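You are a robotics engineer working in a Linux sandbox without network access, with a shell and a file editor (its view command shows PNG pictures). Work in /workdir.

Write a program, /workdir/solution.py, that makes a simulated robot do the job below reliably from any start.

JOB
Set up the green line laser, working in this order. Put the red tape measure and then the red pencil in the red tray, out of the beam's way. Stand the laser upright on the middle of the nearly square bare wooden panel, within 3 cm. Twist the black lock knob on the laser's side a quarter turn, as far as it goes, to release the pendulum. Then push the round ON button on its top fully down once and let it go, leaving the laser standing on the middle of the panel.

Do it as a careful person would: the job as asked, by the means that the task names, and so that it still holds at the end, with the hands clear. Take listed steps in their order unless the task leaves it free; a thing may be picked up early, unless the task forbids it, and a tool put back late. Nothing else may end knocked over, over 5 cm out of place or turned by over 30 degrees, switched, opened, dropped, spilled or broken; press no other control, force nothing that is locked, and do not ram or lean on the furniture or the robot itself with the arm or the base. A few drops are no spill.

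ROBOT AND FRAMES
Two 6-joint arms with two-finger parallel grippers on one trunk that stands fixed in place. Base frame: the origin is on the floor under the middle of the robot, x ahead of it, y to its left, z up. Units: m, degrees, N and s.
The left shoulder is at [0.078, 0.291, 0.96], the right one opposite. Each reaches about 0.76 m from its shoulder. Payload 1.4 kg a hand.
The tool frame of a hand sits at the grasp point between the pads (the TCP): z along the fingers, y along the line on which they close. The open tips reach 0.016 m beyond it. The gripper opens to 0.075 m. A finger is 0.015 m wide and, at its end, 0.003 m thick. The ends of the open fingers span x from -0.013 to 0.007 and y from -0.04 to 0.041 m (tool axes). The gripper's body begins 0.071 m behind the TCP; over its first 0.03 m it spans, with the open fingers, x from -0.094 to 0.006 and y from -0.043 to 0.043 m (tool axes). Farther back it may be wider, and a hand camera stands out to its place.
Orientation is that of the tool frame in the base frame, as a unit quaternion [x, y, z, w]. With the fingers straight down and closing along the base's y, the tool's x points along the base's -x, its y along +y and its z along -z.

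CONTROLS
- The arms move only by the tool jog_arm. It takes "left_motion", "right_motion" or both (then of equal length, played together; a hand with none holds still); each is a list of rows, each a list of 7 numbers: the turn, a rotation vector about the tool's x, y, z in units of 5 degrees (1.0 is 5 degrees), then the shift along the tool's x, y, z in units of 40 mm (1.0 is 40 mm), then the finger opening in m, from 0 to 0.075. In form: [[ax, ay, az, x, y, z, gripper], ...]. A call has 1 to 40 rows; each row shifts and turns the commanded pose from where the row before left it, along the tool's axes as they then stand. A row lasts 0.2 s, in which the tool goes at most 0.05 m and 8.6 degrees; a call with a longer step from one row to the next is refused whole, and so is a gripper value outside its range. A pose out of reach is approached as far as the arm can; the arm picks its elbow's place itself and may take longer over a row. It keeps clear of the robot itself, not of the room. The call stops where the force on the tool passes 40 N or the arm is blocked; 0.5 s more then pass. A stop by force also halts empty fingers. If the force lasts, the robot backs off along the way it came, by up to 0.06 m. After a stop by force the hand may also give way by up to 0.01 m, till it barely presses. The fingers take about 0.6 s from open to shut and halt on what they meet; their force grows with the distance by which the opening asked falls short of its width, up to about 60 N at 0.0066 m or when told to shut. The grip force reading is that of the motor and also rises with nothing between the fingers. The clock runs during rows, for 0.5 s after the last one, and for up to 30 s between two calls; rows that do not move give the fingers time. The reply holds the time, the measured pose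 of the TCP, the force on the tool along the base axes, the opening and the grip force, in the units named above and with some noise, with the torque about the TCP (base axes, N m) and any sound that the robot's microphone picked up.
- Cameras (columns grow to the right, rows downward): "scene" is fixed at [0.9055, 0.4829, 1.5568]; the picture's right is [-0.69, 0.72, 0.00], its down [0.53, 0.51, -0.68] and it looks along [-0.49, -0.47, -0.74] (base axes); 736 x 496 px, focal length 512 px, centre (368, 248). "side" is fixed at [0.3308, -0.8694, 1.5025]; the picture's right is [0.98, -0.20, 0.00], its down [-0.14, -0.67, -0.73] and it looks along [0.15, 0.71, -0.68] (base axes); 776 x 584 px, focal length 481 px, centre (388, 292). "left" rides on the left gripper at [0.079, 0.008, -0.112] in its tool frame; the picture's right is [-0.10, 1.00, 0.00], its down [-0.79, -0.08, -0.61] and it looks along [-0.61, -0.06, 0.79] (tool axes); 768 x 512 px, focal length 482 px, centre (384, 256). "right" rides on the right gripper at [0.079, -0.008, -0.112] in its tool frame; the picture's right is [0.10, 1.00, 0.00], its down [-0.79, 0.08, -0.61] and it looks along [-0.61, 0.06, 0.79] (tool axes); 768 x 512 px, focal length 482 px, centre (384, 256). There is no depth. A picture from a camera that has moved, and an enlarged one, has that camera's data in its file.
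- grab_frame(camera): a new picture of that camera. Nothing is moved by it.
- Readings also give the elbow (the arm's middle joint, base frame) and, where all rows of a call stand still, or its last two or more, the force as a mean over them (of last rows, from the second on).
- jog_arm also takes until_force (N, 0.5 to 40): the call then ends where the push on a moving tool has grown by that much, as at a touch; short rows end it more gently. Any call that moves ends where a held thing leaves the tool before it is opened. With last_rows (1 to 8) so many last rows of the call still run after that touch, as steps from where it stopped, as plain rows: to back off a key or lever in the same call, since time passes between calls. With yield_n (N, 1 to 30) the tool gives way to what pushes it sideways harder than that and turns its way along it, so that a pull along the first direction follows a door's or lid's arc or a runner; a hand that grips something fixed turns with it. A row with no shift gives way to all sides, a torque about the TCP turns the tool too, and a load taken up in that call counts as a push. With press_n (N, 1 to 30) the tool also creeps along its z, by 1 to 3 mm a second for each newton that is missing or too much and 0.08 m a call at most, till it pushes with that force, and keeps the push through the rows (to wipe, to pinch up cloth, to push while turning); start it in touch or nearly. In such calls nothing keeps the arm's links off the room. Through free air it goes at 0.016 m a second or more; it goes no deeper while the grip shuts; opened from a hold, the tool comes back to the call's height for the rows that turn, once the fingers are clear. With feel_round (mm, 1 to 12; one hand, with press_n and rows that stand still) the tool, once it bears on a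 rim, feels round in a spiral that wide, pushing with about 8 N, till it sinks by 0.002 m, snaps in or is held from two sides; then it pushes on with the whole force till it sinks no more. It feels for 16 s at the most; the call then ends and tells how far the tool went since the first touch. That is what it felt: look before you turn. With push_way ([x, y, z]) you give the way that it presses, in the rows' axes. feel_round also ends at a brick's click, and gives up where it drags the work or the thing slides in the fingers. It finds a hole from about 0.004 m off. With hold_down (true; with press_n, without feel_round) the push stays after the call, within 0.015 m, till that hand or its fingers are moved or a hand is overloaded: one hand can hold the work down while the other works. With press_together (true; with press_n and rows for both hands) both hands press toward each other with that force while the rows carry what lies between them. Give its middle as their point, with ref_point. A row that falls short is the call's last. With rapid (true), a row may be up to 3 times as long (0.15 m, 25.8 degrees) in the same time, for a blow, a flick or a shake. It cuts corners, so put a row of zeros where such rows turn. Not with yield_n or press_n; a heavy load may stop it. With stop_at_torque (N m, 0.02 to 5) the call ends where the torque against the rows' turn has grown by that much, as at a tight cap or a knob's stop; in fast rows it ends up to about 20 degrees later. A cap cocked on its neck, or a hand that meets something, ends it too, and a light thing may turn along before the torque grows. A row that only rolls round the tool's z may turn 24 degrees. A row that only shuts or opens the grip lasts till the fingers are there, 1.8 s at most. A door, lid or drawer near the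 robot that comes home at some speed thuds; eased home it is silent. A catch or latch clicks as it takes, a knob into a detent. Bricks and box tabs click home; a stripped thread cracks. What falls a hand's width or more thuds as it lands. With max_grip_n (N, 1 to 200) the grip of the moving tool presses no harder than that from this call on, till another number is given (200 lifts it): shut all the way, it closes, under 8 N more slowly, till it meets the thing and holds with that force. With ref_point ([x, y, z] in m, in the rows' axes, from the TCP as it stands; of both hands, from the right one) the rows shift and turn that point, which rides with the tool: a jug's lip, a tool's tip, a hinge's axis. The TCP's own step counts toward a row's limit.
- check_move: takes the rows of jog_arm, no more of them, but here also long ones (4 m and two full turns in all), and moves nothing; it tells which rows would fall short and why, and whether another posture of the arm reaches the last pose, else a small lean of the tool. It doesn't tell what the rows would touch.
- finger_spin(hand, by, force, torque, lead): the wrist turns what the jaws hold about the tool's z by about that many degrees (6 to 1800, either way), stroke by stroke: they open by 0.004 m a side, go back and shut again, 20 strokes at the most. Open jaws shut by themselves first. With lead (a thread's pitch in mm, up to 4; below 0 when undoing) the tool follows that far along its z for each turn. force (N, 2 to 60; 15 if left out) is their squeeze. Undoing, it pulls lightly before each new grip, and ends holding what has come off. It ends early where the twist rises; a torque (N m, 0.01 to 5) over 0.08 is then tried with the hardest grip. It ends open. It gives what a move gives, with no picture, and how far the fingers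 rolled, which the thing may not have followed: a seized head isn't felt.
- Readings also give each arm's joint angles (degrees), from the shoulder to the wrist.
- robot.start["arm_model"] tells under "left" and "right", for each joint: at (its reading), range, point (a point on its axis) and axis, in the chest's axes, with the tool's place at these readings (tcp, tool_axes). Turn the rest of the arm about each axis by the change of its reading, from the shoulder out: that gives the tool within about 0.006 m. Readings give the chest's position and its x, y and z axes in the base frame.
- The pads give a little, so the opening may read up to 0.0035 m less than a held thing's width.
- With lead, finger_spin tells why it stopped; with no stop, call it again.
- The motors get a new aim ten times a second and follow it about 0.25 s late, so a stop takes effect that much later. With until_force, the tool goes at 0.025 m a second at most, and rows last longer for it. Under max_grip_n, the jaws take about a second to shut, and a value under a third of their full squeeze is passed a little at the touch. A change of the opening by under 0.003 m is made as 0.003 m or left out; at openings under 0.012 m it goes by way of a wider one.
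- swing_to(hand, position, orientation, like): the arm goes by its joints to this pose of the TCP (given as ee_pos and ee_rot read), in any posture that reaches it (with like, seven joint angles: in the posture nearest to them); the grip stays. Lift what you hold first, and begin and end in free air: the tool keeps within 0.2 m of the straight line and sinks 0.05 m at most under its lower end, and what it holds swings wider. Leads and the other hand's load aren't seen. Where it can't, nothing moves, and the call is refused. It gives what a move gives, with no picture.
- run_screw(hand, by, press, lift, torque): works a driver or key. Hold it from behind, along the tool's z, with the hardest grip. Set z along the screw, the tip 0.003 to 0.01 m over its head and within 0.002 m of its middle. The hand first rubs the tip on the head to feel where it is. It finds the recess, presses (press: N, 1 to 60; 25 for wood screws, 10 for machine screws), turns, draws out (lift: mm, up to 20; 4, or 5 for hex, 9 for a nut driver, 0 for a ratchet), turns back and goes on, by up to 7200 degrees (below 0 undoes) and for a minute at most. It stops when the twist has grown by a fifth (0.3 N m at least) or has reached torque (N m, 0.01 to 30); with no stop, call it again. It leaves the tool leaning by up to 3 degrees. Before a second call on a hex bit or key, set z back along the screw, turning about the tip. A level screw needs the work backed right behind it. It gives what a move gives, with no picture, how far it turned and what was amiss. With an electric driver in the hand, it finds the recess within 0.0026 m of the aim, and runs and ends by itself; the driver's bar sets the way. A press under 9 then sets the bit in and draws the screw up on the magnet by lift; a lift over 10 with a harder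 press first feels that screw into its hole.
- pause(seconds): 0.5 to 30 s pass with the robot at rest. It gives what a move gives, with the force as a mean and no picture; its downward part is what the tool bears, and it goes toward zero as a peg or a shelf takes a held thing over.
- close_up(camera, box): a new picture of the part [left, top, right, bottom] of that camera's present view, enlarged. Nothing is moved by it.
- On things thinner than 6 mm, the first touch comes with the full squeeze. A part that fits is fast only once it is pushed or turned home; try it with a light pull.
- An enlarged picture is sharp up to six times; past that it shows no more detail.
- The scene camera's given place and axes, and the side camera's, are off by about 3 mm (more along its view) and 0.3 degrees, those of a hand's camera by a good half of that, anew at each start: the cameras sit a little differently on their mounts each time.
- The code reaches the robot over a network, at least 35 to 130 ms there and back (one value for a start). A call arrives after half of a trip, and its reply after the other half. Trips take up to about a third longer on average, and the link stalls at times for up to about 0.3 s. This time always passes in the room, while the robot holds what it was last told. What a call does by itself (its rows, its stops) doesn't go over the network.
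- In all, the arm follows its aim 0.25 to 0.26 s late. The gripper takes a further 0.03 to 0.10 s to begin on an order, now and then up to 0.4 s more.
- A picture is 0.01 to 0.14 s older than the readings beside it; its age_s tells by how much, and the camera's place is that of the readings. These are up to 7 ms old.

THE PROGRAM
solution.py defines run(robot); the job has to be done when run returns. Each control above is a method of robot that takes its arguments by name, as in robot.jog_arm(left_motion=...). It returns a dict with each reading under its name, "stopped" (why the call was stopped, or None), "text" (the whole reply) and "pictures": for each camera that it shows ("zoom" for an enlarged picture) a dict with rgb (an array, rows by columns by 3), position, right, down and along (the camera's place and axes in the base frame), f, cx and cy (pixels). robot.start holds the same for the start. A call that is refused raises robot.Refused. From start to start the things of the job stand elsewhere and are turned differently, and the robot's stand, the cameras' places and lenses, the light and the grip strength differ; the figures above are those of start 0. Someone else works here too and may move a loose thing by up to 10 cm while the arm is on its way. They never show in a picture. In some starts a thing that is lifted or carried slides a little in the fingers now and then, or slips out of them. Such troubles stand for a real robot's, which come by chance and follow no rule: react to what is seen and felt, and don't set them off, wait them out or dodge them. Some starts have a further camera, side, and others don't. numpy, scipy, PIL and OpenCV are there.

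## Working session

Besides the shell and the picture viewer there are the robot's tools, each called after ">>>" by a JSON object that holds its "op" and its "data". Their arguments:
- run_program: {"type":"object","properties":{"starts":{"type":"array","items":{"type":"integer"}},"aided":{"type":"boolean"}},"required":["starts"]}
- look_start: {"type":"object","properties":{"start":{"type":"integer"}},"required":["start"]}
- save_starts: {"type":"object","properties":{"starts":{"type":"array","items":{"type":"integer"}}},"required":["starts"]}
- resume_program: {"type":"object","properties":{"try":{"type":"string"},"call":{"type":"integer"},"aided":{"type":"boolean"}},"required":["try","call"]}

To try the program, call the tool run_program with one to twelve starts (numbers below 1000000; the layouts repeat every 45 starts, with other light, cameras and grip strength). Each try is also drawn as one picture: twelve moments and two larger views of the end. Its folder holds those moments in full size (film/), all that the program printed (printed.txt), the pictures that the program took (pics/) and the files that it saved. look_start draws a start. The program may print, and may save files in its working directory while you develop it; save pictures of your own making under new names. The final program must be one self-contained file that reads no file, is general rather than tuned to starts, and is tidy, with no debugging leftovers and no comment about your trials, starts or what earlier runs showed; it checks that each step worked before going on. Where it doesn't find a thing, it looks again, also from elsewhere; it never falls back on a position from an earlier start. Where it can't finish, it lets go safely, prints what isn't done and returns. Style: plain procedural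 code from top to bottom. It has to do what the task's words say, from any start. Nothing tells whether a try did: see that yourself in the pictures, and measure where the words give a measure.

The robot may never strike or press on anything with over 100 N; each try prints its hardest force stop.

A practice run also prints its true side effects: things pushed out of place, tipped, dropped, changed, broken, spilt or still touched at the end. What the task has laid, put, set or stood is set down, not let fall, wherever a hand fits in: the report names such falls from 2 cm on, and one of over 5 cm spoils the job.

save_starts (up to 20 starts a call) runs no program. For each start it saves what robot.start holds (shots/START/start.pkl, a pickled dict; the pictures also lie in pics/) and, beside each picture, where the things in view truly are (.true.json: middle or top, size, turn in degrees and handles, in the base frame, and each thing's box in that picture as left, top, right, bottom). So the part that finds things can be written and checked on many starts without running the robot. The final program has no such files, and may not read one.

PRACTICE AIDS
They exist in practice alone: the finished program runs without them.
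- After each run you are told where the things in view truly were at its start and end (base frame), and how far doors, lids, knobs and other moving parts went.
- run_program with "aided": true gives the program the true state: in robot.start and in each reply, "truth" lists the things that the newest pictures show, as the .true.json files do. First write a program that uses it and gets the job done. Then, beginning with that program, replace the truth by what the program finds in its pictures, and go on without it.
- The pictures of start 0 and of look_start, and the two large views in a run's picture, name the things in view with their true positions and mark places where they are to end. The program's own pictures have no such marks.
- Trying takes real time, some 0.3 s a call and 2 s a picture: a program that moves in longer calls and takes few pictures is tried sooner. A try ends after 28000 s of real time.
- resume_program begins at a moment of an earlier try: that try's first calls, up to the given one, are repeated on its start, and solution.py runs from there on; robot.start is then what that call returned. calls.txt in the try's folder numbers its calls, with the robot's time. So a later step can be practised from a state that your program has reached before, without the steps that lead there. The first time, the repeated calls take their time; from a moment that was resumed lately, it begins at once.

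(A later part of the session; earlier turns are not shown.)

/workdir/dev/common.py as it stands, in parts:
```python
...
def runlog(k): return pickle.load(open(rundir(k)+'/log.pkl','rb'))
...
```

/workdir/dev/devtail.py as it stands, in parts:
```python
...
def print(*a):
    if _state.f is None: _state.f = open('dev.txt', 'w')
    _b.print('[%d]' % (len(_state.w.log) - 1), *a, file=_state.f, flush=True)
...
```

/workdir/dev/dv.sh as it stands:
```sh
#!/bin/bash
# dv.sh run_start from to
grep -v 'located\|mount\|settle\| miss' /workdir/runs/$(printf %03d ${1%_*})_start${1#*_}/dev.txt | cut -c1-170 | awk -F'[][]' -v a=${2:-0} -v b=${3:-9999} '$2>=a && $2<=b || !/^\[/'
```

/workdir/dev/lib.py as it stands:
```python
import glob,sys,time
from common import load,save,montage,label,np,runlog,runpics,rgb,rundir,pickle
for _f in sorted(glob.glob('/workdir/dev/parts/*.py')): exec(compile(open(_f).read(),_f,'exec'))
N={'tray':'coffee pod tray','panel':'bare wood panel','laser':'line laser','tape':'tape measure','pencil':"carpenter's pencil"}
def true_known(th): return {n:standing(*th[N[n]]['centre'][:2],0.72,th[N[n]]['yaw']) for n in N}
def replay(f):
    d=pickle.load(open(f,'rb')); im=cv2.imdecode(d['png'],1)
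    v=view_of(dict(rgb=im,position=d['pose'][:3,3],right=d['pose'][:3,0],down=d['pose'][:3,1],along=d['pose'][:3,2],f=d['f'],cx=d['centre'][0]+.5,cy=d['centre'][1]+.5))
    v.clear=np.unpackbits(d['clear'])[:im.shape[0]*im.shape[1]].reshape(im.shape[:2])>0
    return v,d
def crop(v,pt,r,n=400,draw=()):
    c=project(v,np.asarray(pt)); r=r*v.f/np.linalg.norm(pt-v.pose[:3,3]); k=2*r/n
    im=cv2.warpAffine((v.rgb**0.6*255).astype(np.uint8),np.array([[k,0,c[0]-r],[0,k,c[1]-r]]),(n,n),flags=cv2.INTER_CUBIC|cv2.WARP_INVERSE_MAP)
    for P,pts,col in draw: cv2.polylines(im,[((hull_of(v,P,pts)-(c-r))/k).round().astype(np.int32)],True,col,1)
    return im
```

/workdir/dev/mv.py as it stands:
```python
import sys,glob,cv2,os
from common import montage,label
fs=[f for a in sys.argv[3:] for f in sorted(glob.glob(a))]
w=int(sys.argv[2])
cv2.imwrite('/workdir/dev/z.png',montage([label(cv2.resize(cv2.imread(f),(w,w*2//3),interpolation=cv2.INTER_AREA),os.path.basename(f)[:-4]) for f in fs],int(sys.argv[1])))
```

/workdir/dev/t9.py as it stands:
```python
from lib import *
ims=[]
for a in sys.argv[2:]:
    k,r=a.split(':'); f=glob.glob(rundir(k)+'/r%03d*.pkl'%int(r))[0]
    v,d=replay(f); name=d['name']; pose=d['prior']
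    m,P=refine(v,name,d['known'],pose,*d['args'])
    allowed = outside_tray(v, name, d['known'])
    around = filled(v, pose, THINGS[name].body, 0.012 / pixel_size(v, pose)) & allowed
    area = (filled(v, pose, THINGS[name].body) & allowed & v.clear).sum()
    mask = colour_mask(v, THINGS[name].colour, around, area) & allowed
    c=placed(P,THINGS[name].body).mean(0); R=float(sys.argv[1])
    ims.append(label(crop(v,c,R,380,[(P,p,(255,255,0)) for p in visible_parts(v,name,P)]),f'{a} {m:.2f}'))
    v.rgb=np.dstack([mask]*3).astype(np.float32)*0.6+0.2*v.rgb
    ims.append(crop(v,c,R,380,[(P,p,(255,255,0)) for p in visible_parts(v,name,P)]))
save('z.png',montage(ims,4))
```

```bash
cd /workdir/dev && export OMP_NUM_THREADS=1; python an.py 15_96 15_99 15_135 15_136 15_145 15_146; ./dv.sh 15_117 0 95 | cut -c1-130; ./dv.sh 15_137 56 130 | cut -c1-130
```

```text
== 015_start135
   [14] align [[-2.0, -4.0, 0.0], [-2.0, 0.0, 0.0], [-0.0, 1.0, 0.0], [-2.0, -1.0, 0.0], [-3.0, -2.0, 0.0]]
   [104] confirm laser f482 0.59 [ 0.2 -0.1 -0.2 -0.3] [0.5585 0.3136] 0.7218 56.8
   [112] hold 0.91 [-4.5 1.1 -3.6 1.8 3.9 -1.4] 0.0698
   [120] hold 0.6 [ 1.3 -4.6 2.8 -4.4 -0.7 1. ] 0.0698
   [144] BLOCKED [13.9 8.7 3.8]
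   tar0.2 per0.6 r1.00 c244 lal3.2 c1 lar1.1 c4 twr0.2 -45 45 c4 prl1.2 pT/-3.6 p1/-3.8 L4.2 c3
== 015_start136
   [16] confirm panel f546 0.99 [ -3.7 -12.3 0. 0.3] [0.4894 0.0528] 0.7139 0.3
   [16] confirm laser f590 0.94 [ 4.9 13.6 0.6 -0.6] [0.5299 0.3013] 0.7198 104.1
   [16] confirm tape f590 1.0 [ 3.4 14.8 0. -2.3] [ 0.5479 -0.2631] 0.72 -81.6
   [16] align [[-2.0, -9.0, 0.0], [-4.0, -12.0, 0.0], [-4.0, -14.0, 0.0], [-3.0, -15.0, 0.0], [-2.0, -12.0, 0.0]]
   [49] miss [ 16.9 -24. -28. -2.6 -0.6 -1.1] 27
   [52] miss [-0.6 4.9 3.9 0.2 -0.1 0.4] 40
   [97] confirm panel f2351 0.89 [ -3.4 -13.4 0. 0.3] [0.4897 0.0517] 0.717 0.2
   [142] turned [ 4.5 -2.7 5.2 0.1 -0.2 -0.7] 0.0076 [-9.8, -4.7, 5.0] [-0.21, -0.22, -0.36]
   tar1.0 per0.8 r0.97 c239 lal1.5 c6 twr0.7 -45 45 c5 prl0.4 pT/-3.4 p1/-3.4 L5.3 c4
== 015_start145
   [14] confirm laser f504 0.91 [-4.5 12.1 0.7 1.3] [0.609 0.2213] 0.7203 -98.3
   [14] align [[1.0, -10.0, 0.0], [5.0, -11.0, 0.0], [5.0, -12.0, 0.0], [4.0, -4.0, 0.0], [5.0, -10.0, 0.0]]
   [92] miss [ 3.4 3.2 -4.1 0.6 -0.4 0. ] 46
   tar1.0 per1.3 r1.00 c216 lal0.3 c4 twl0.1 -45 45 c8 prr1.6 pT/-2.8 p1/-3.0 L7.6 c7
== 015_start146
   [16] confirm tray f802 1.0 [13.7 3.7 0. 0.1] [ 0.5039 -0.4083] 0.712 -27.4
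   [16] confirm tape f802 1.0 [13.8 1.1 0. -2.1] [ 0.4187 -0.1729] 0.7203 76.8
   [16] align [[-13.0, -5.0, 0.0], [-12.0, -2.0, 0.0], [-10.0, 1.0, 0.0], [-14.0, -1.0, 0.0], [-11.0, -2.0, 0.0]]
   [111] hold 0.43 [-0.6 -0.1 0.9 0. 0.2 -0.6] 0.0698
   [118] hold 0.38 [ 0.7 -0.2 -0.1 -0.1 -0.3 0.1] 0.0698
   [129] confirm laser f482 0.33 [-3.2 -5.7 -1.9 -6.3] [0.4906 0.0759] 0.7386 -118.2
   [129] failure noted
   [135] confirm laser f482 0.41 [-2.5 -3.8 -2.2 -4.2] [0.4912 0.0778] 0.7385 -116.1
   [138] confirm laser f482 0.42 [-0.7 0.2 0.1 0. ] [0.4905 0.078 ] 0.7385 -116.1
   [141] confirm laser f482 0.35 [1.1 2.4 0.1 3.4] [0.4916 0.0804] 0.7386 -112.7
   [143] failure noted
   [149] confirm laser f482 0.41 [-2.6 -0.1 -1.9 -0.4] [0.4913 0.0818] 0.7391 -112.3
   [152] confirm laser f482 0.32 [-0.4 -8.9 -1.2 -8.5] [0.4909 0.0729] 0.7378 -120.8
   [154] failure noted
   [163] confirm laser f482 0.61 [ 1.3 1.1 -0.2 2.9] [0.4925 0.0821] 0.7383 -109.8
   [166] confirm laser f482 0.61 [-0.6 0.4 -0.2 -0.1] [0.4918 0.0824] 0.7382 -110.0
   [171] turned [-1.5 -6. 3.7 -0.8 -0.7 -0.5] 0.0075 [-5.5, 0.5, 7.6] [-0.29, 0.47, -0.09]
   tar0.6 per0.6 r1.00 c313 lal1.7 c3 twl0.3 c4 twl0.7 c4 twl0.8 c4 twl1.0 -44 45 c4 prl0.7 pT/-1.8 p1/-1.9 L6.1 c4
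== 015_start96
   [16] align [[-8.0, 6.0, 0.0], [-8.0, 4.0, 0.0], [-8.0, 1.0, 0.0], [-6.0, 4.0, 0.0], [-7.0, 4.0, 0.0]]
   [54] confirm tape f482 0.55 [ 4.5 2.3 0. -8.8] [ 0.6537 -0.2494] 0.714 1.2
   [119] hold 0.74 [ 1.3 -0.8 -5.9 -0.6 -1.6 -0.2] 0.07
   tar0.7 per1.8 r1.00 c290 lal1.2 c3 twl0.0 -45 45 c3 prr2.4 pT/-2.8 p1/-3.1 L6.7 c4
== 015_start99
   [14] align [[4.0, 6.0, 0.0], [6.0, 3.0, 0.0], [6.0, 3.0, 0.0], [5.0, 7.0, 0.0], [5.0, 5.0, 0.0]]
   [64] miss [ 8.5 4.9 -8.8 -0.2 0.2 -0.3] 27
   [109] hold 0.91 [ 3.5 1.7 2.4 3.7 -3.9 -1.6] 0.0699
   [111] STOP stopped in row 6 (left hand): the held thing left the tool; the commanded pose is now the measured one False [-0.4, 0.4, -0.6] [-18. 30. 10
   [116] confirm laser f2115 0.8 [-13.6 21.6 -71.5 4.6] [0.542 0.2477] 0.7212 124.4
   [130] hold 0.9 [ 3. 1.3 2.6 3.1 -3.4 -1.6] 0.0699
   [132] STOP stopped in row 7 (left hand): the held thing left the tool; the commanded pose is now the measured one False [0.8, 0.3, -0.1] [-21. 31. 109
   [137] confirm laser f2114 0.79 [-27.8 18.7 -72.8 5.7] [0.5352 0.208 ] 0.7214 116.4
   [157] confirm panel f1627 0.26 [ 0.5 1.3 0.6 -0.8] [ 0.5996 -0.0549] 0.72 -6.4
   [160] hold 0.85 [-1.3 -2.6 -7.9 -1.3 0.5 -1.4] 0.0699
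   tar0.3 per1.2 r1.00 c328 lal3.6 c296 lal3.5 c256 lal3.4 c6 lar1.0 c2 twl0.0 -45 45 c2 prr1.1 pT/-3.0 p1/-3.3 L6.5 c3
[4] confirm tray f1318 1.0 [ 3.5  1.9 -7.7 -0. ] [ 0.0307 -0.6213] 0.7292 146.3
[6] confirm panel f2385 0.91 [-0.8 -0.4  0.6 -0.3] [ 0.2951 -0.2919] 0.7182 45.2
[8] confirm laser f2385 0.71 [-0.6  0.1 -0.5  1. ] [ 0.426 -0.108] 0.7218 -21.4
[10] confirm laser f3832 0.83 [ 0.9 -2.1  3.8 -0.2] [ 0.4262 -0.1229] 0.7224 -22.0
[12] confirm tape f2368 1.0 [ 0.2  1.  -0.8 76.9] [ 0.1823 -0.4583] 0.7223 77.9
[14] confirm pencil f2385 0.98 [-2.7 -1.9  0.4  1.6] [ 0.2509 -0.4192] 0.72 -48.5
[16] confirm tray f473 1.0 [0.2 0.2 0.  0. ] [ 0.0309 -0.6211] 0.7303 146.3
[16] confirm tray f761 0.89 [-3.8 -8.2  0.  -0.2] [ 0.0269 -0.6295] 0.7198 146.1
[16] confirm panel f473 0.94 [ 0.5 -0.1  0.   0.3] [ 0.2956 -0.292 ] 0.7188 45.4
[16] confirm panel f761 1.0 [ -4.8 -12.3   0.   -0.2] [ 0.2903 -0.3042] 0.7263 45.0
[16] confirm laser f473 0.8 [ 2.  16.4 -1.8 -0.4] [ 0.4282 -0.1065] 0.7206 -22.4
[16] confirm laser f761 0.86 [-0.6  1.7 -2.8  0. ] [ 0.4256 -0.1213] 0.7195 -22.0
[16] confirm tape f473 1.0 [ 0.3 -0.6  0.   0.5] [ 0.1826 -0.459 ] 0.7207 78.4
[16] confirm tape f761 1.0 [ -0.4 -10.1   0.    0.6] [ 0.1819 -0.4685] 0.7219 78.5
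[16] confirm pencil f473 1.0 [ 2.4  1.7  0.  -1.2] [ 0.2533 -0.4175] 0.72 -49.7
[16] confirm pencil f761 1.0 [-3.2 -8.4  0.  -0.3] [ 0.2478 -0.4276] 0.72 -48.8
[16] align [[4.0, 8.0, 0.0], [5.0, 12.0, 0.0], [3.0, 15.0, 0.0], [1.0, 9.0, 0.0], [6.0, 10.0, 0.0]]
[42] confirm tray f1329 1.0 [-0.  0.  0. -0.] [ 0.0307 -0.6213] 0.7292 146.3
[43] confirm tape f2385 1.0 [ 0.1 -0.1  0.  -0.1] [ 0.1824 -0.4584] 0.7237 77.8
[43] plan tape right 1.8 -51 [ 0.082 -0.616  0.724]
[46] confirm tape f482 1.0 [ 0.3 -0.2  0.  -0.5] [ 0.1827 -0.4586] 0.7244 77.4
[49] confirm tape f482 1.0 [-0.  -0.2  0.  -0.1] [ 0.1827 -0.4589] 0.7234 77.2
[52] confirm tape f482 1.0 [-0.7 -0.6  0.   0.3] [ 0.182  -0.4595] 0.7231 77.6
[54] width tape 0.0673 [0.7 0.1 1. ]
[57] confirm tray f1329 0.78 [0.  0.1 0.  0. ] [ 0.0307 -0.6212] 0.7293 146.3
[59] carried 0.0673 [ 2.3 -1.1  2. ]
[61] down [ 0.   0.1  3.9  0.2 -0.   0.1] [-1.0, -0.9, 5.0] 0.0673
[62] relaxed [-1.3  0.6  3.9  0.4 -0.2 -0.1] [-0.9, 4.3, 3.8]
[66] confirm tape f482 1.0 [-1.5 -2.1 -3.9  0.2] [ 0.0795 -0.6173] 0.7326 26.4
[67] confirm tray f1329 0.76 [ 0. -0.  0.  0.] [ 0.0307 -0.6213] 0.7295 146.3
[68] confirm pencil f2385 0.2 [ 3.2 -3.1  0.   0.5] [ 0.2541 -0.4222] 0.72 -47.9
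[71] confirm pencil f2385 1.0 [-2.3 -1.6  0.3  0.8] [ 0.251  -0.4191] 0.72 -48.6
[71] plan pencil right 1.9 15 [ 0.006 -0.658  0.724]
[74] confirm pencil f482 1.0 [-0.5  0.2  0.   0.2] [ 0.2505 -0.4189] 0.72 -48.5
[77] confirm pencil f482 1.0 [-1.4 -0.5  0.   0. ] [ 0.2491 -0.4194] 0.72 -48.4
[78]   STOP None True [0.7, 0.4, 1.6] [-35.  13. 145.  13.  -2. -13.]
[80] failure noted
[81] confirm tray f1329 1.0 [-0. -0.  0. -0.] [ 0.0307 -0.6213] 0.7293 146.3
[82] confirm pencil f2385 0.96 [ 1.9  0.2  0.  -0.3] [ 0.251  -0.4192] 0.72 -48.7
[82] plan pencil right 2.3 15 [ 0.006 -0.658  0.724]
[83]   STOP None True [3.4, -1.9, -0.1] [-35. -11. 152.  23.  -2. -13.]
[83] failure noted
[84] confirm tray f1329 1.0 [ 0.  0.  0. -0.] [ 0.0307 -0.6213] 0.7292 146.3
[85] confirm pencil f2385 0.95 [ 0.1  0.   0.  -0.1] [ 0.2511 -0.4192] 0.72 -48.8
[85] plan pencil right 2.6 0 [ 0.006 -0.658  0.724]
[86]   STOP None True [1.8, -0.9, 0.1] [-35. -11. 152.  23.  -2. -13.]
[86] failure noted
[87] confirm tray f1329 1.0 [-0. -0.  0.  0.] [ 0.0307 -0.6213] 0.7292 146.3
[88] confirm pencil f2385 0.95 [-0.1  0.1  0.   0.1] [ 0.251  -0.4191] 0.72 -48.8
[88] plan pencil right 2.7 15 [ 0.006 -0.658  0.724]
[89]   STOP None True [2.3, -0.8, 0.6] [-35. -11. 152.  23.  -2. -13.]
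[89] failure noted
[90] confirm tray f1329 1.0 [-0.  0.  0. -0.] [ 0.0307 -0.6213] 0.7293 146.3
[91] confirm pencil f2385 0.96 [-0.   0.1  0.  -0. ] [ 0.251 -0.419] 0.72 -48.8
[91] plan pencil right 2.9 -15 [ 0.006 -0.658  0.724]
[92]   STOP None True [2.0, -0.9, -0.7] [-35. -11. 152.  24.  -2. -13.]
[92] failure noted
[93] confirm tray f1329 1.0 [ 0. -0.  0.  0.] [ 0.0307 -0.6213] 0.7292 146.3
[94] confirm pencil f2368 0.95 [ 0.1 -0.2  0.  -0. ] [ 0.2511 -0.4192] 0.72 -48.8
[94] plan pencil right 2.9 15 [ 0.006 -0.658  0.724]
[95]   STOP None True [3.1, -0.4, 0.1] [-35. -11. 152.  24.  -2. -13.]
[95] failure noted
[56] confirm tape f3096 0.0 [0. 0. 0. 0.] [ 0.4306 -0.2098] 0.72 -34.5
[59] confirm tape f3077 1.0 [ -1.9   0.5  -1.9 -40.5] [ 0.5218 -0.2347] 0.7287 -39.3
[59] plan tape right 1.0 24 [ 0.592 -0.446  0.724]
[62] confirm tape f482 1.0 [-0.2 -0.2  0.  -0.5] [ 0.5216 -0.2349] 0.7246 -39.8
[65] confirm tape f482 1.0 [0.3 0.1 0.  0.1] [ 0.5219 -0.2348] 0.7229 -39.8
[68] confirm tape f482 1.0 [-0.3  0.   0.   0.5] [ 0.5215 -0.2348] 0.7223 -39.3
[72] width tape 0.0673 [-0.6  0.6  0. ]
[76] confirm tray f1037 0.79 [-0.  -0.1  0.  -0. ] [ 0.5324 -0.4244] 0.7222 0.1
[78] carried 0.0673 [ 1.5 -0.5 -0.8]
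[80] down [ 2.  -0.7  1.3  0.  -0.7  0.3] [-1.5, -0.1, 0.9] 0.0673
[81] relaxed [ 1.7 -1.2  1.2  0.  -0.7  0.2] [2.9, -0.1, 2.4]
[85] confirm tape f482 1.0 [ 1.6  0.1 -1.2 -0.6] [ 0.5962 -0.4473] 0.7284 -15.3
[86] confirm tray f1037 0.8 [ 0.1  0.1  0.  -0. ] [ 0.5325 -0.4243] 0.7226 0.1
[87] confirm pencil f3096 0.99 [0. 0. 0. 0.] [ 0.531  -0.1033] 0.72 14.2
[87] plan pencil right 0.5 1 [ 0.532 -0.391  0.724]
[90] confirm pencil f482 1.0 [ 1.5  0.1  0.  -0.1] [ 0.5326 -0.1032] 0.72 14.1
[93] confirm pencil f482 0.98 [3.7 1.5 0.  0.1] [ 0.5363 -0.1017] 0.72 14.1
[96] confirm pencil f482 0.99 [-0.5  0.5  0.   0.3] [ 0.5357 -0.1012] 0.72 14.5
[103] width pencil 0.0106 [-1.7  0.9 -0.3]
[107] confirm tray f1037 0.81 [-0.1 -0.   0.   0. ] [ 0.5324 -0.4243] 0.7223 0.1
[109] carried 0.0106 [ 1.4  1.1 -0.7]
[111] down [ 0.9  0.1  0.   0.1 -0.  -0.2] [-1.4, 1.1, 4.3] 0.0106
[112] relaxed [ 1.   0.4  0.2  0.1 -0.1 -0.2] [0.6, -0.1, 2.5]
[117] ridge 1.0
[119] confirm panel f2227 1.0 [ 0.  0.  0. -0.] [0.4967 0.0588] 0.7227 -15.5
[120] confirm laser f3096 0.83 [-4.8 -5.2  0.2  0.3] [0.587  0.2969] 0.7221 -19.2
[120] off centre 0.2547
[120] plan laser left 13.1 -33 [0.497 0.059 0.738]
[123] confirm laser f482 1.0 [-2.4  1.9 -0.3 -0.4] [0.5846 0.2988] 0.7217 -19.6
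[126] confirm laser f482 1.0 [ 0.4  1.3 -0.4  0.3] [0.5851 0.3001] 0.7214 -19.3
[129] confirm laser f482 0.99 [-0.3 -0.3 -0.1  0. ] [0.5848 0.2998] 0.7213 -19.3
```

```bash
cd /workdir/dev && export OMP_NUM_THREADS=1; python - <<'E'
from common import *
L=runlog('15_117')
for i in (78,83): print(L[i][2]['text'][:700],'\n')
L=runlog('15_99'); print(L[111][2]['text'][:400])
E
./dv.sh 15_137 129 160 | cut -c1-130; awk -F'[][]' '$2>=138 && $2<=148' ../runs/015_start135/dev.txt | cut -c1-130;  awk -F'[][]' '$2>=34 && $2<=56' ../runs/015_start136/dev.txt | grep -v mount| cut -c1-130; python mv.py 3 600 ../runs/015_start146/v{129,141,163}* ../runs/015_start99/v{105,109,130}*; ls ../runs/015_start99/v1[0-3]*
```

```text
time_s: 95.9
left_ee_pos: [0.2664, 0.391, 1.0339]
left_ee_rot: [-0.249, 0.957, 0.019, 0.147]
left_wrist_force: [0.5, 0.6, 0.2]
left_moment: [-0.03, -0.02, 0.02]
left_grip_width: 0.0749
left_gripper_force: 0.0
left_joint angles: [-25.2, -14.8, 0.0, 104.5, 73.3, 89.1, 4.1]
left_elbow: [0.0171, 0.28, 1.215]
right_ee_pos: [0.2482, -0.4263, 0.7708]
right_ee_rot: [0.414, 0.906, -0.036, 0.083]
right_wrist_force: [0.7, 0.4, 1.6]
right_moment: [-0.01, 0.02, -0.01]
right_grip_width: 0.0749
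right_gripper_force: 0.1
right_joint angles: [-34.8, 12.3, 0.0, 145.0, 12.5, 92.4, 14.1]
right_elbow: [0.1229, -0.3429, 1.218]
right hand out of reach, approached as far as the arm can: row 1 (row 1: the arm would m 

time_s: 99.9
left_ee_pos: [0.2663, 0.391, 1.0339]
left_ee_rot: [-0.249, 0.957, 0.019, 0.147]
left_wrist_force: [1.2, -0.2, 1.0]
left_moment: [-0.01, -0.04, -0.01]
left_grip_width: 0.0749
left_gripper_force: 0.0
left_joint angles: [-25.3, -14.8, 0.0, 104.5, 73.3, 89.1, 4.1]
left_elbow: [0.0171, 0.28, 1.215]
right_ee_pos: [0.2215, -0.407, 0.8242]
right_ee_rot: [0.409, 0.902, -0.043, 0.132]
right_wrist_force: [3.4, -1.9, -0.1]
right_moment: [0.0, -0.01, 0.04]
right_grip_width: 0.0749
right_gripper_force: 0.2
right_joint angles: [-34.8, -11.5, 0.0, 152.2, 23.5, 92.1, 13.7]
right_elbow: [0.0329, -0.2809, 1.2188]
right hand out of reach, approached as far as the arm can: row 2 (row 2: the arm woul 

time_s: 147.3
left_ee_pos: [0.5496, 0.2236, 0.856]
left_ee_rot: [-0.277, 0.849, 0.084, 0.442]
left_wrist_force: [-0.4, 0.4, -0.6]
left_moment: [0.01, 0.02, -0.03]
left_grip_width: 0.0
left_gripper_force: 40.4
left_joint angles: [17.5, 30.5, 0.0, 107.9, -1.3, 125.5, 39.2]
left_elbow: [0.2071, 0.254, 1.1869]
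right_ee_pos: [0.2517, -0.3885, 1.0298]
right_ee_rot: [0.196, 0.974, -0.011, 0.11]
right_wri
[129] confirm laser f482 0.99 [-0.3 -0.3 -0.1  0. ] [0.5848 0.2998] 0.7213 -19.3
[131] pinch failed [ 12.3   7.2 -50.1]
[133] failure noted
[135] confirm panel f2227 1.0 [-0. -0.  0.  0.] [0.4967 0.0588] 0.7227 -15.4
[136] confirm laser f3096 0.82 [ 2.5 -1.9  0.8 -0.5] [0.5873 0.2978] 0.7221 -19.8
[136] off centre 0.2557
[136] plan laser left 14.5 -40 [0.497 0.059 0.738]
[137]   STOP None True [0.1, -0.2, -0.5] [-6. 46. 44. 86. 33. 62.]
[137] failure noted
[139] confirm panel f2227 1.0 [-0.  0.  0. -0.] [0.4966 0.0588] 0.7227 -15.5
[140] confirm laser f3077 0.81 [ 0.1 -0.2  0.2  0. ] [0.5874 0.2977] 0.7222 -19.8
[140] off centre 0.2555
[140] plan laser left 14.9 -33 [0.497 0.059 0.738]
[143] confirm laser f482 1.0 [-6.   3.4 -4.1 -0. ] [0.5814 0.3011] 0.7182 -19.8
[146] confirm laser f482 0.23 [ 12.    1.7   2.5 -39.5] [0.5934 0.3028] 0.7207 -59.3
[148] failure noted
[150] confirm panel f2227 1.0 [ 0. -0.  0.  0.] [0.4967 0.0588] 0.7227 -15.5
[151] confirm laser f3096 0.82 [ 5.9 -3.4  4.   0. ] [0.5873 0.2977] 0.7222 -19.8
[151] off centre 0.2556
[151] plan laser left 15.2 -40 [0.497 0.059 0.738]
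[152]   STOP None True [-6.0, 1.2, -3.0] [-2. 41. 51. 84. 30. 55.]
[152] failure noted
[154] confirm panel f2227 1.0 [ 0.  0.  0. -0.] [0.4967 0.0588] 0.7227 -15.5
[155] confirm laser f3077 0.82 [-0.   0.1 -0.  -0. ] [0.5873 0.2978] 0.7221 -19.8
[155] off centre 0.2557
[155] plan laser left 15.6 -33 [0.497 0.059 0.738]
[158] confirm laser f482 0.77 [-13.8   5.3  -8.6  -1.2] [0.5735 0.3032] 0.7135 -21.0
[138]   mount [-2.    0.25  1.5 ]
[138]   located 86 of 110
[138]   miss [-0.9 -0.6 -0.3 -0.1 -0.1 -0.1] 86
[138] confirm laser f482 0.95 [ 0.   1.5 -0.3 -0.2] [0.531 0.067] 0.7402 0.9
[138]    settle [ 1.9 -0.  -2.1] [ 0.34 -0.22  0.43 -1.   -0.36 -0.71]
[139]    settle [-2.4  0.1 -0.1] [-0.13  0.22 -0.05  0.15  0.11  0.27]
[140] width laser 0.0698 [-2.8 -0.1 -0.1]
[143] hold 0.98 [-0.4  0.8 -1.2  0.1  0.2  0.7] 0.0698
[143]    settle [20.   4.1 10. ] [-0.01 -2.3   0.39 -0.85  0.37 -1.47]
[144] BLOCKED [13.9  8.7  3.8]
[146] confirm panel f1814 0.77 [ 0.1  0.1  0.  -0. ] [0.5327 0.0681] 0.7279 90.2
[34]   located 190 of 210
[34]   miss [ 0.3 -0.6 -4.2  0.  -0.8 -0. ] 190
[38]   located 50 of 58
[38]   miss [ -1.2 -10.9   2.2   0.7  -2.9   2.3] 50
[41]   located 91 of 105
[41]   miss [ 0.1  1.7 -0.7  0.1  0.1 -0.3] 91
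[44]   located 168 of 214
[44]   miss [ 0.8  0.3 -1.3 -0.2 -0.3  0. ] 168
[45] confirm tray f1018 1.0 [-0.   0.1  0.   0. ] [ 0.4594 -0.4646] 0.7168 92.6
[46] confirm tape f2734 1.0 [0.  0.  0.  0.3] [ 0.5445 -0.2779] 0.7241 -79.0
[46] plan tape right 1.0 55 [ 0.428 -0.506  0.724]
[49]   located 27 of 43
[49]   miss [ 16.9 -24.  -28.   -2.6  -0.6  -1.1] 27
[49] confirm tape f482 1.0 [-0.5  2.2  0.  -0. ] [ 0.544  -0.2757] 0.718 -79.1
[52]   located 40 of 59
[52]   miss [-0.6  4.9  3.9  0.2 -0.1  0.4] 40
[52] confirm tape f482 1.0 [-0.7 -1.   0.   0.2] [ 0.5432 -0.2767] 0.7197 -78.9
[55]   located 37 of 54
[55]   miss [-0.   3.2  2.6 -0.   0.1  0.2] 37
[55] confirm tape f482 1.0 [-0.2  1.2  0.  -0.5] [ 0.543  -0.2756] 0.7193 -79.4
[55]    settle [0.  0.4 1.8] [ 0.09 -0.35  0.3   0.13 -0.01 -0.64]
[56]    settle [-0.3 -0.2 -1.4] [-0.13  0.4  -0.54  0.43  0.21 -0.44]
../runs/015_start99/v100_32_laser.jpg
../runs/015_start99/v103_33_laser.jpg
../runs/015_start99/v109_34_laser.jpg
../runs/015_start99/v115_35_panel.jpg
../runs/015_start99/v116_36_laser.jpg
../runs/015_start99/v119_37_laser.jpg
../runs/015_start99/v122_38_laser.jpg
../runs/015_start99/v125_39_laser.jpg
../runs/015_start99/v130_40_laser.jpg
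../runs/015_start99/v136_41_panel.jpg
../runs/015_start99/v137_42_laser.jpg
```

View /workdir/dev/z.png

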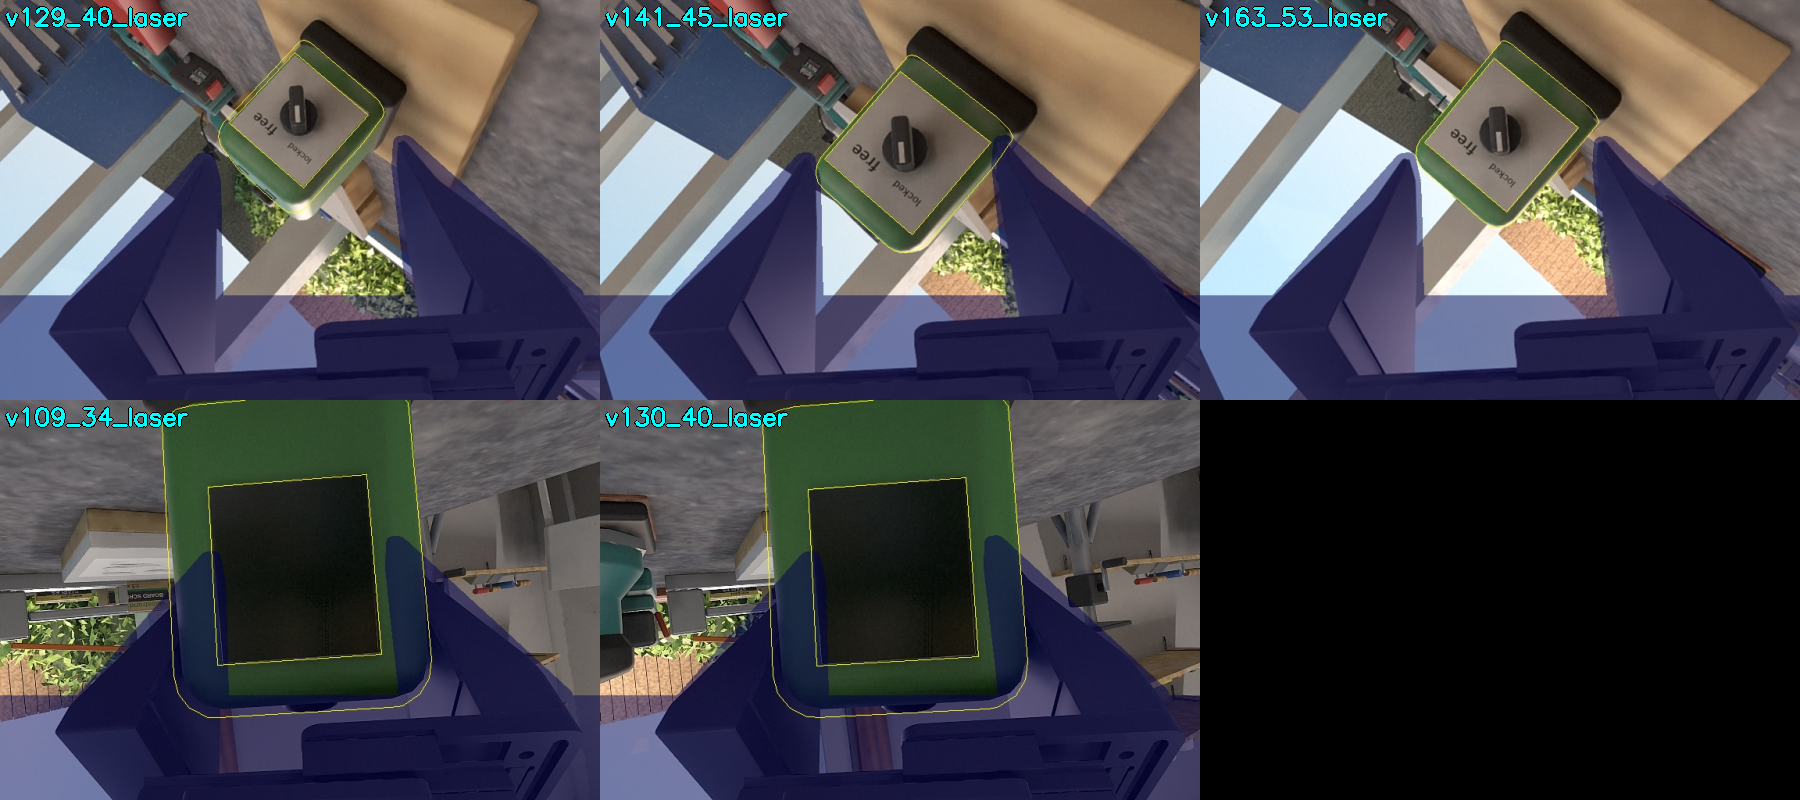

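```bash
cd /workdir/dev && export OMP_NUM_THREADS=1; python - <<'E'
from common import *
L=runlog('15_117')
for i in (78,83): print(L[i][2]['text'][600:].split('right_elbow')[-1],'\n')
L=runlog('15_137')
for i in (129,130,131,137,152): print(i,L[i][0],{k:L[i][2].get(k) for k in ('left_joint angles','left_wrist_force','left_ee_pos')},L[i][2]['text'].split('right_elbow')[-1][25:300])
E
python t9.py 0.09 15_146:129 15_146:141 15_146:111 15_137:129 15_137:146 15_135:104
```

```text
429, 1.218]
right hand out of reach, approached as far as the arm can: row 1 (row 1: the arm would meet the robot's body; short by 0.008 m and 0.0 degrees)
right joints allow a turn about the tool's z of: [60.0, 0.0]
chest position: [0.0, -0.0001, 0.96]
chest axes: [[1.0, 0.0, 0.0], [0.0, 1.0, 0.0], [0.0, 0.0, 1.0]] 

.2809, 1.2188]
right hand out of reach, approached as far as the arm can: row 2 (row 2: the arm would meet the robot's body; short by 0.02 m and 5.0 degrees)
right joints allow a turn about the tool's z of: [0.0, -90.0]
chest position: [0.0, -0.0001, 0.96]
chest axes: [[1.0, 0.0, 0.0], [0.0, 1.0, 0.0], [0.0, 0.0, 1.0]] 

129 grab_frame {'left_joint angles': None, 'left_wrist_force': None, 'left_ee_pos': None} 
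130 jog_arm {'left_joint angles': [16.5, 72.0, 0.0, 31.4, 79.0, 119.2, -92.9], 'left_wrist_force': [-1.8, 0.4, -0.9], 'left_ee_pos': [0.5898, 0.2673, 0.8456]} ]
left joints allow a turn about the tool's z of: [20.0, -10.0]
chest position: [-0.0, 0.0, 0.9599]
chest axes: [[1.0, 0.0, 0.0], [0.0, 1.0, 0.0], [0.0, 0.0, 1.0]]
131 jog_arm {'left_joint angles': [15.1, 70.5, 0.0, 39.2, 69.6, 122.9, -97.1], 'left_wrist_force': [-2.3, -6.3, 11.7], 'left_ee_pos': [0.6022, 0.2852, 0.8322]} ]
left joints allow a turn about the tool's z of: [20.0, -20.0]
chest position: [-0.0003, -0.0002, 0.9599]
chest axes: [[1.0, 0.0, 0.0003], [0.0, 1.0, 0.0002], [-0.0003, -0.0002, 1.0]]
137 jog_arm {'left_joint angles': [5.9, 45.9, 0.0, 45.7, 88.5, 122.3, 62.1], 'left_wrist_force': [0.1, -0.2, -0.5], 'left_ee_pos': [0.4986, 0.3108, 0.9618]} ]
left joints allow a turn about the tool's z of: [0.0, -50.0]
chest position: [-0.0, 0.0, 0.9599]
chest axes: [[1.0, -0.0001, 0.0], [0.0001, 1.0, 0.0], [0.0, 0.0, 1.0]]
152 jog_arm {'left_joint angles': [3.1, 41.1, 0.0, 51.5, 87.8, 119.4, 55.7], 'left_wrist_force': [-6.0, 1.2, -3.0], 'left_ee_pos': [0.4764, 0.327, 0.9709]} ]
left joints allow a turn about the tool's z of: [0.0, -60.0]
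chest position: [-0.0, 0.0, 0.9599]
chest axes: [[1.0, -0.0001, 0.0], [0.0001, 1.0, 0.0], [0.0, 0.0, 1.0]]
```

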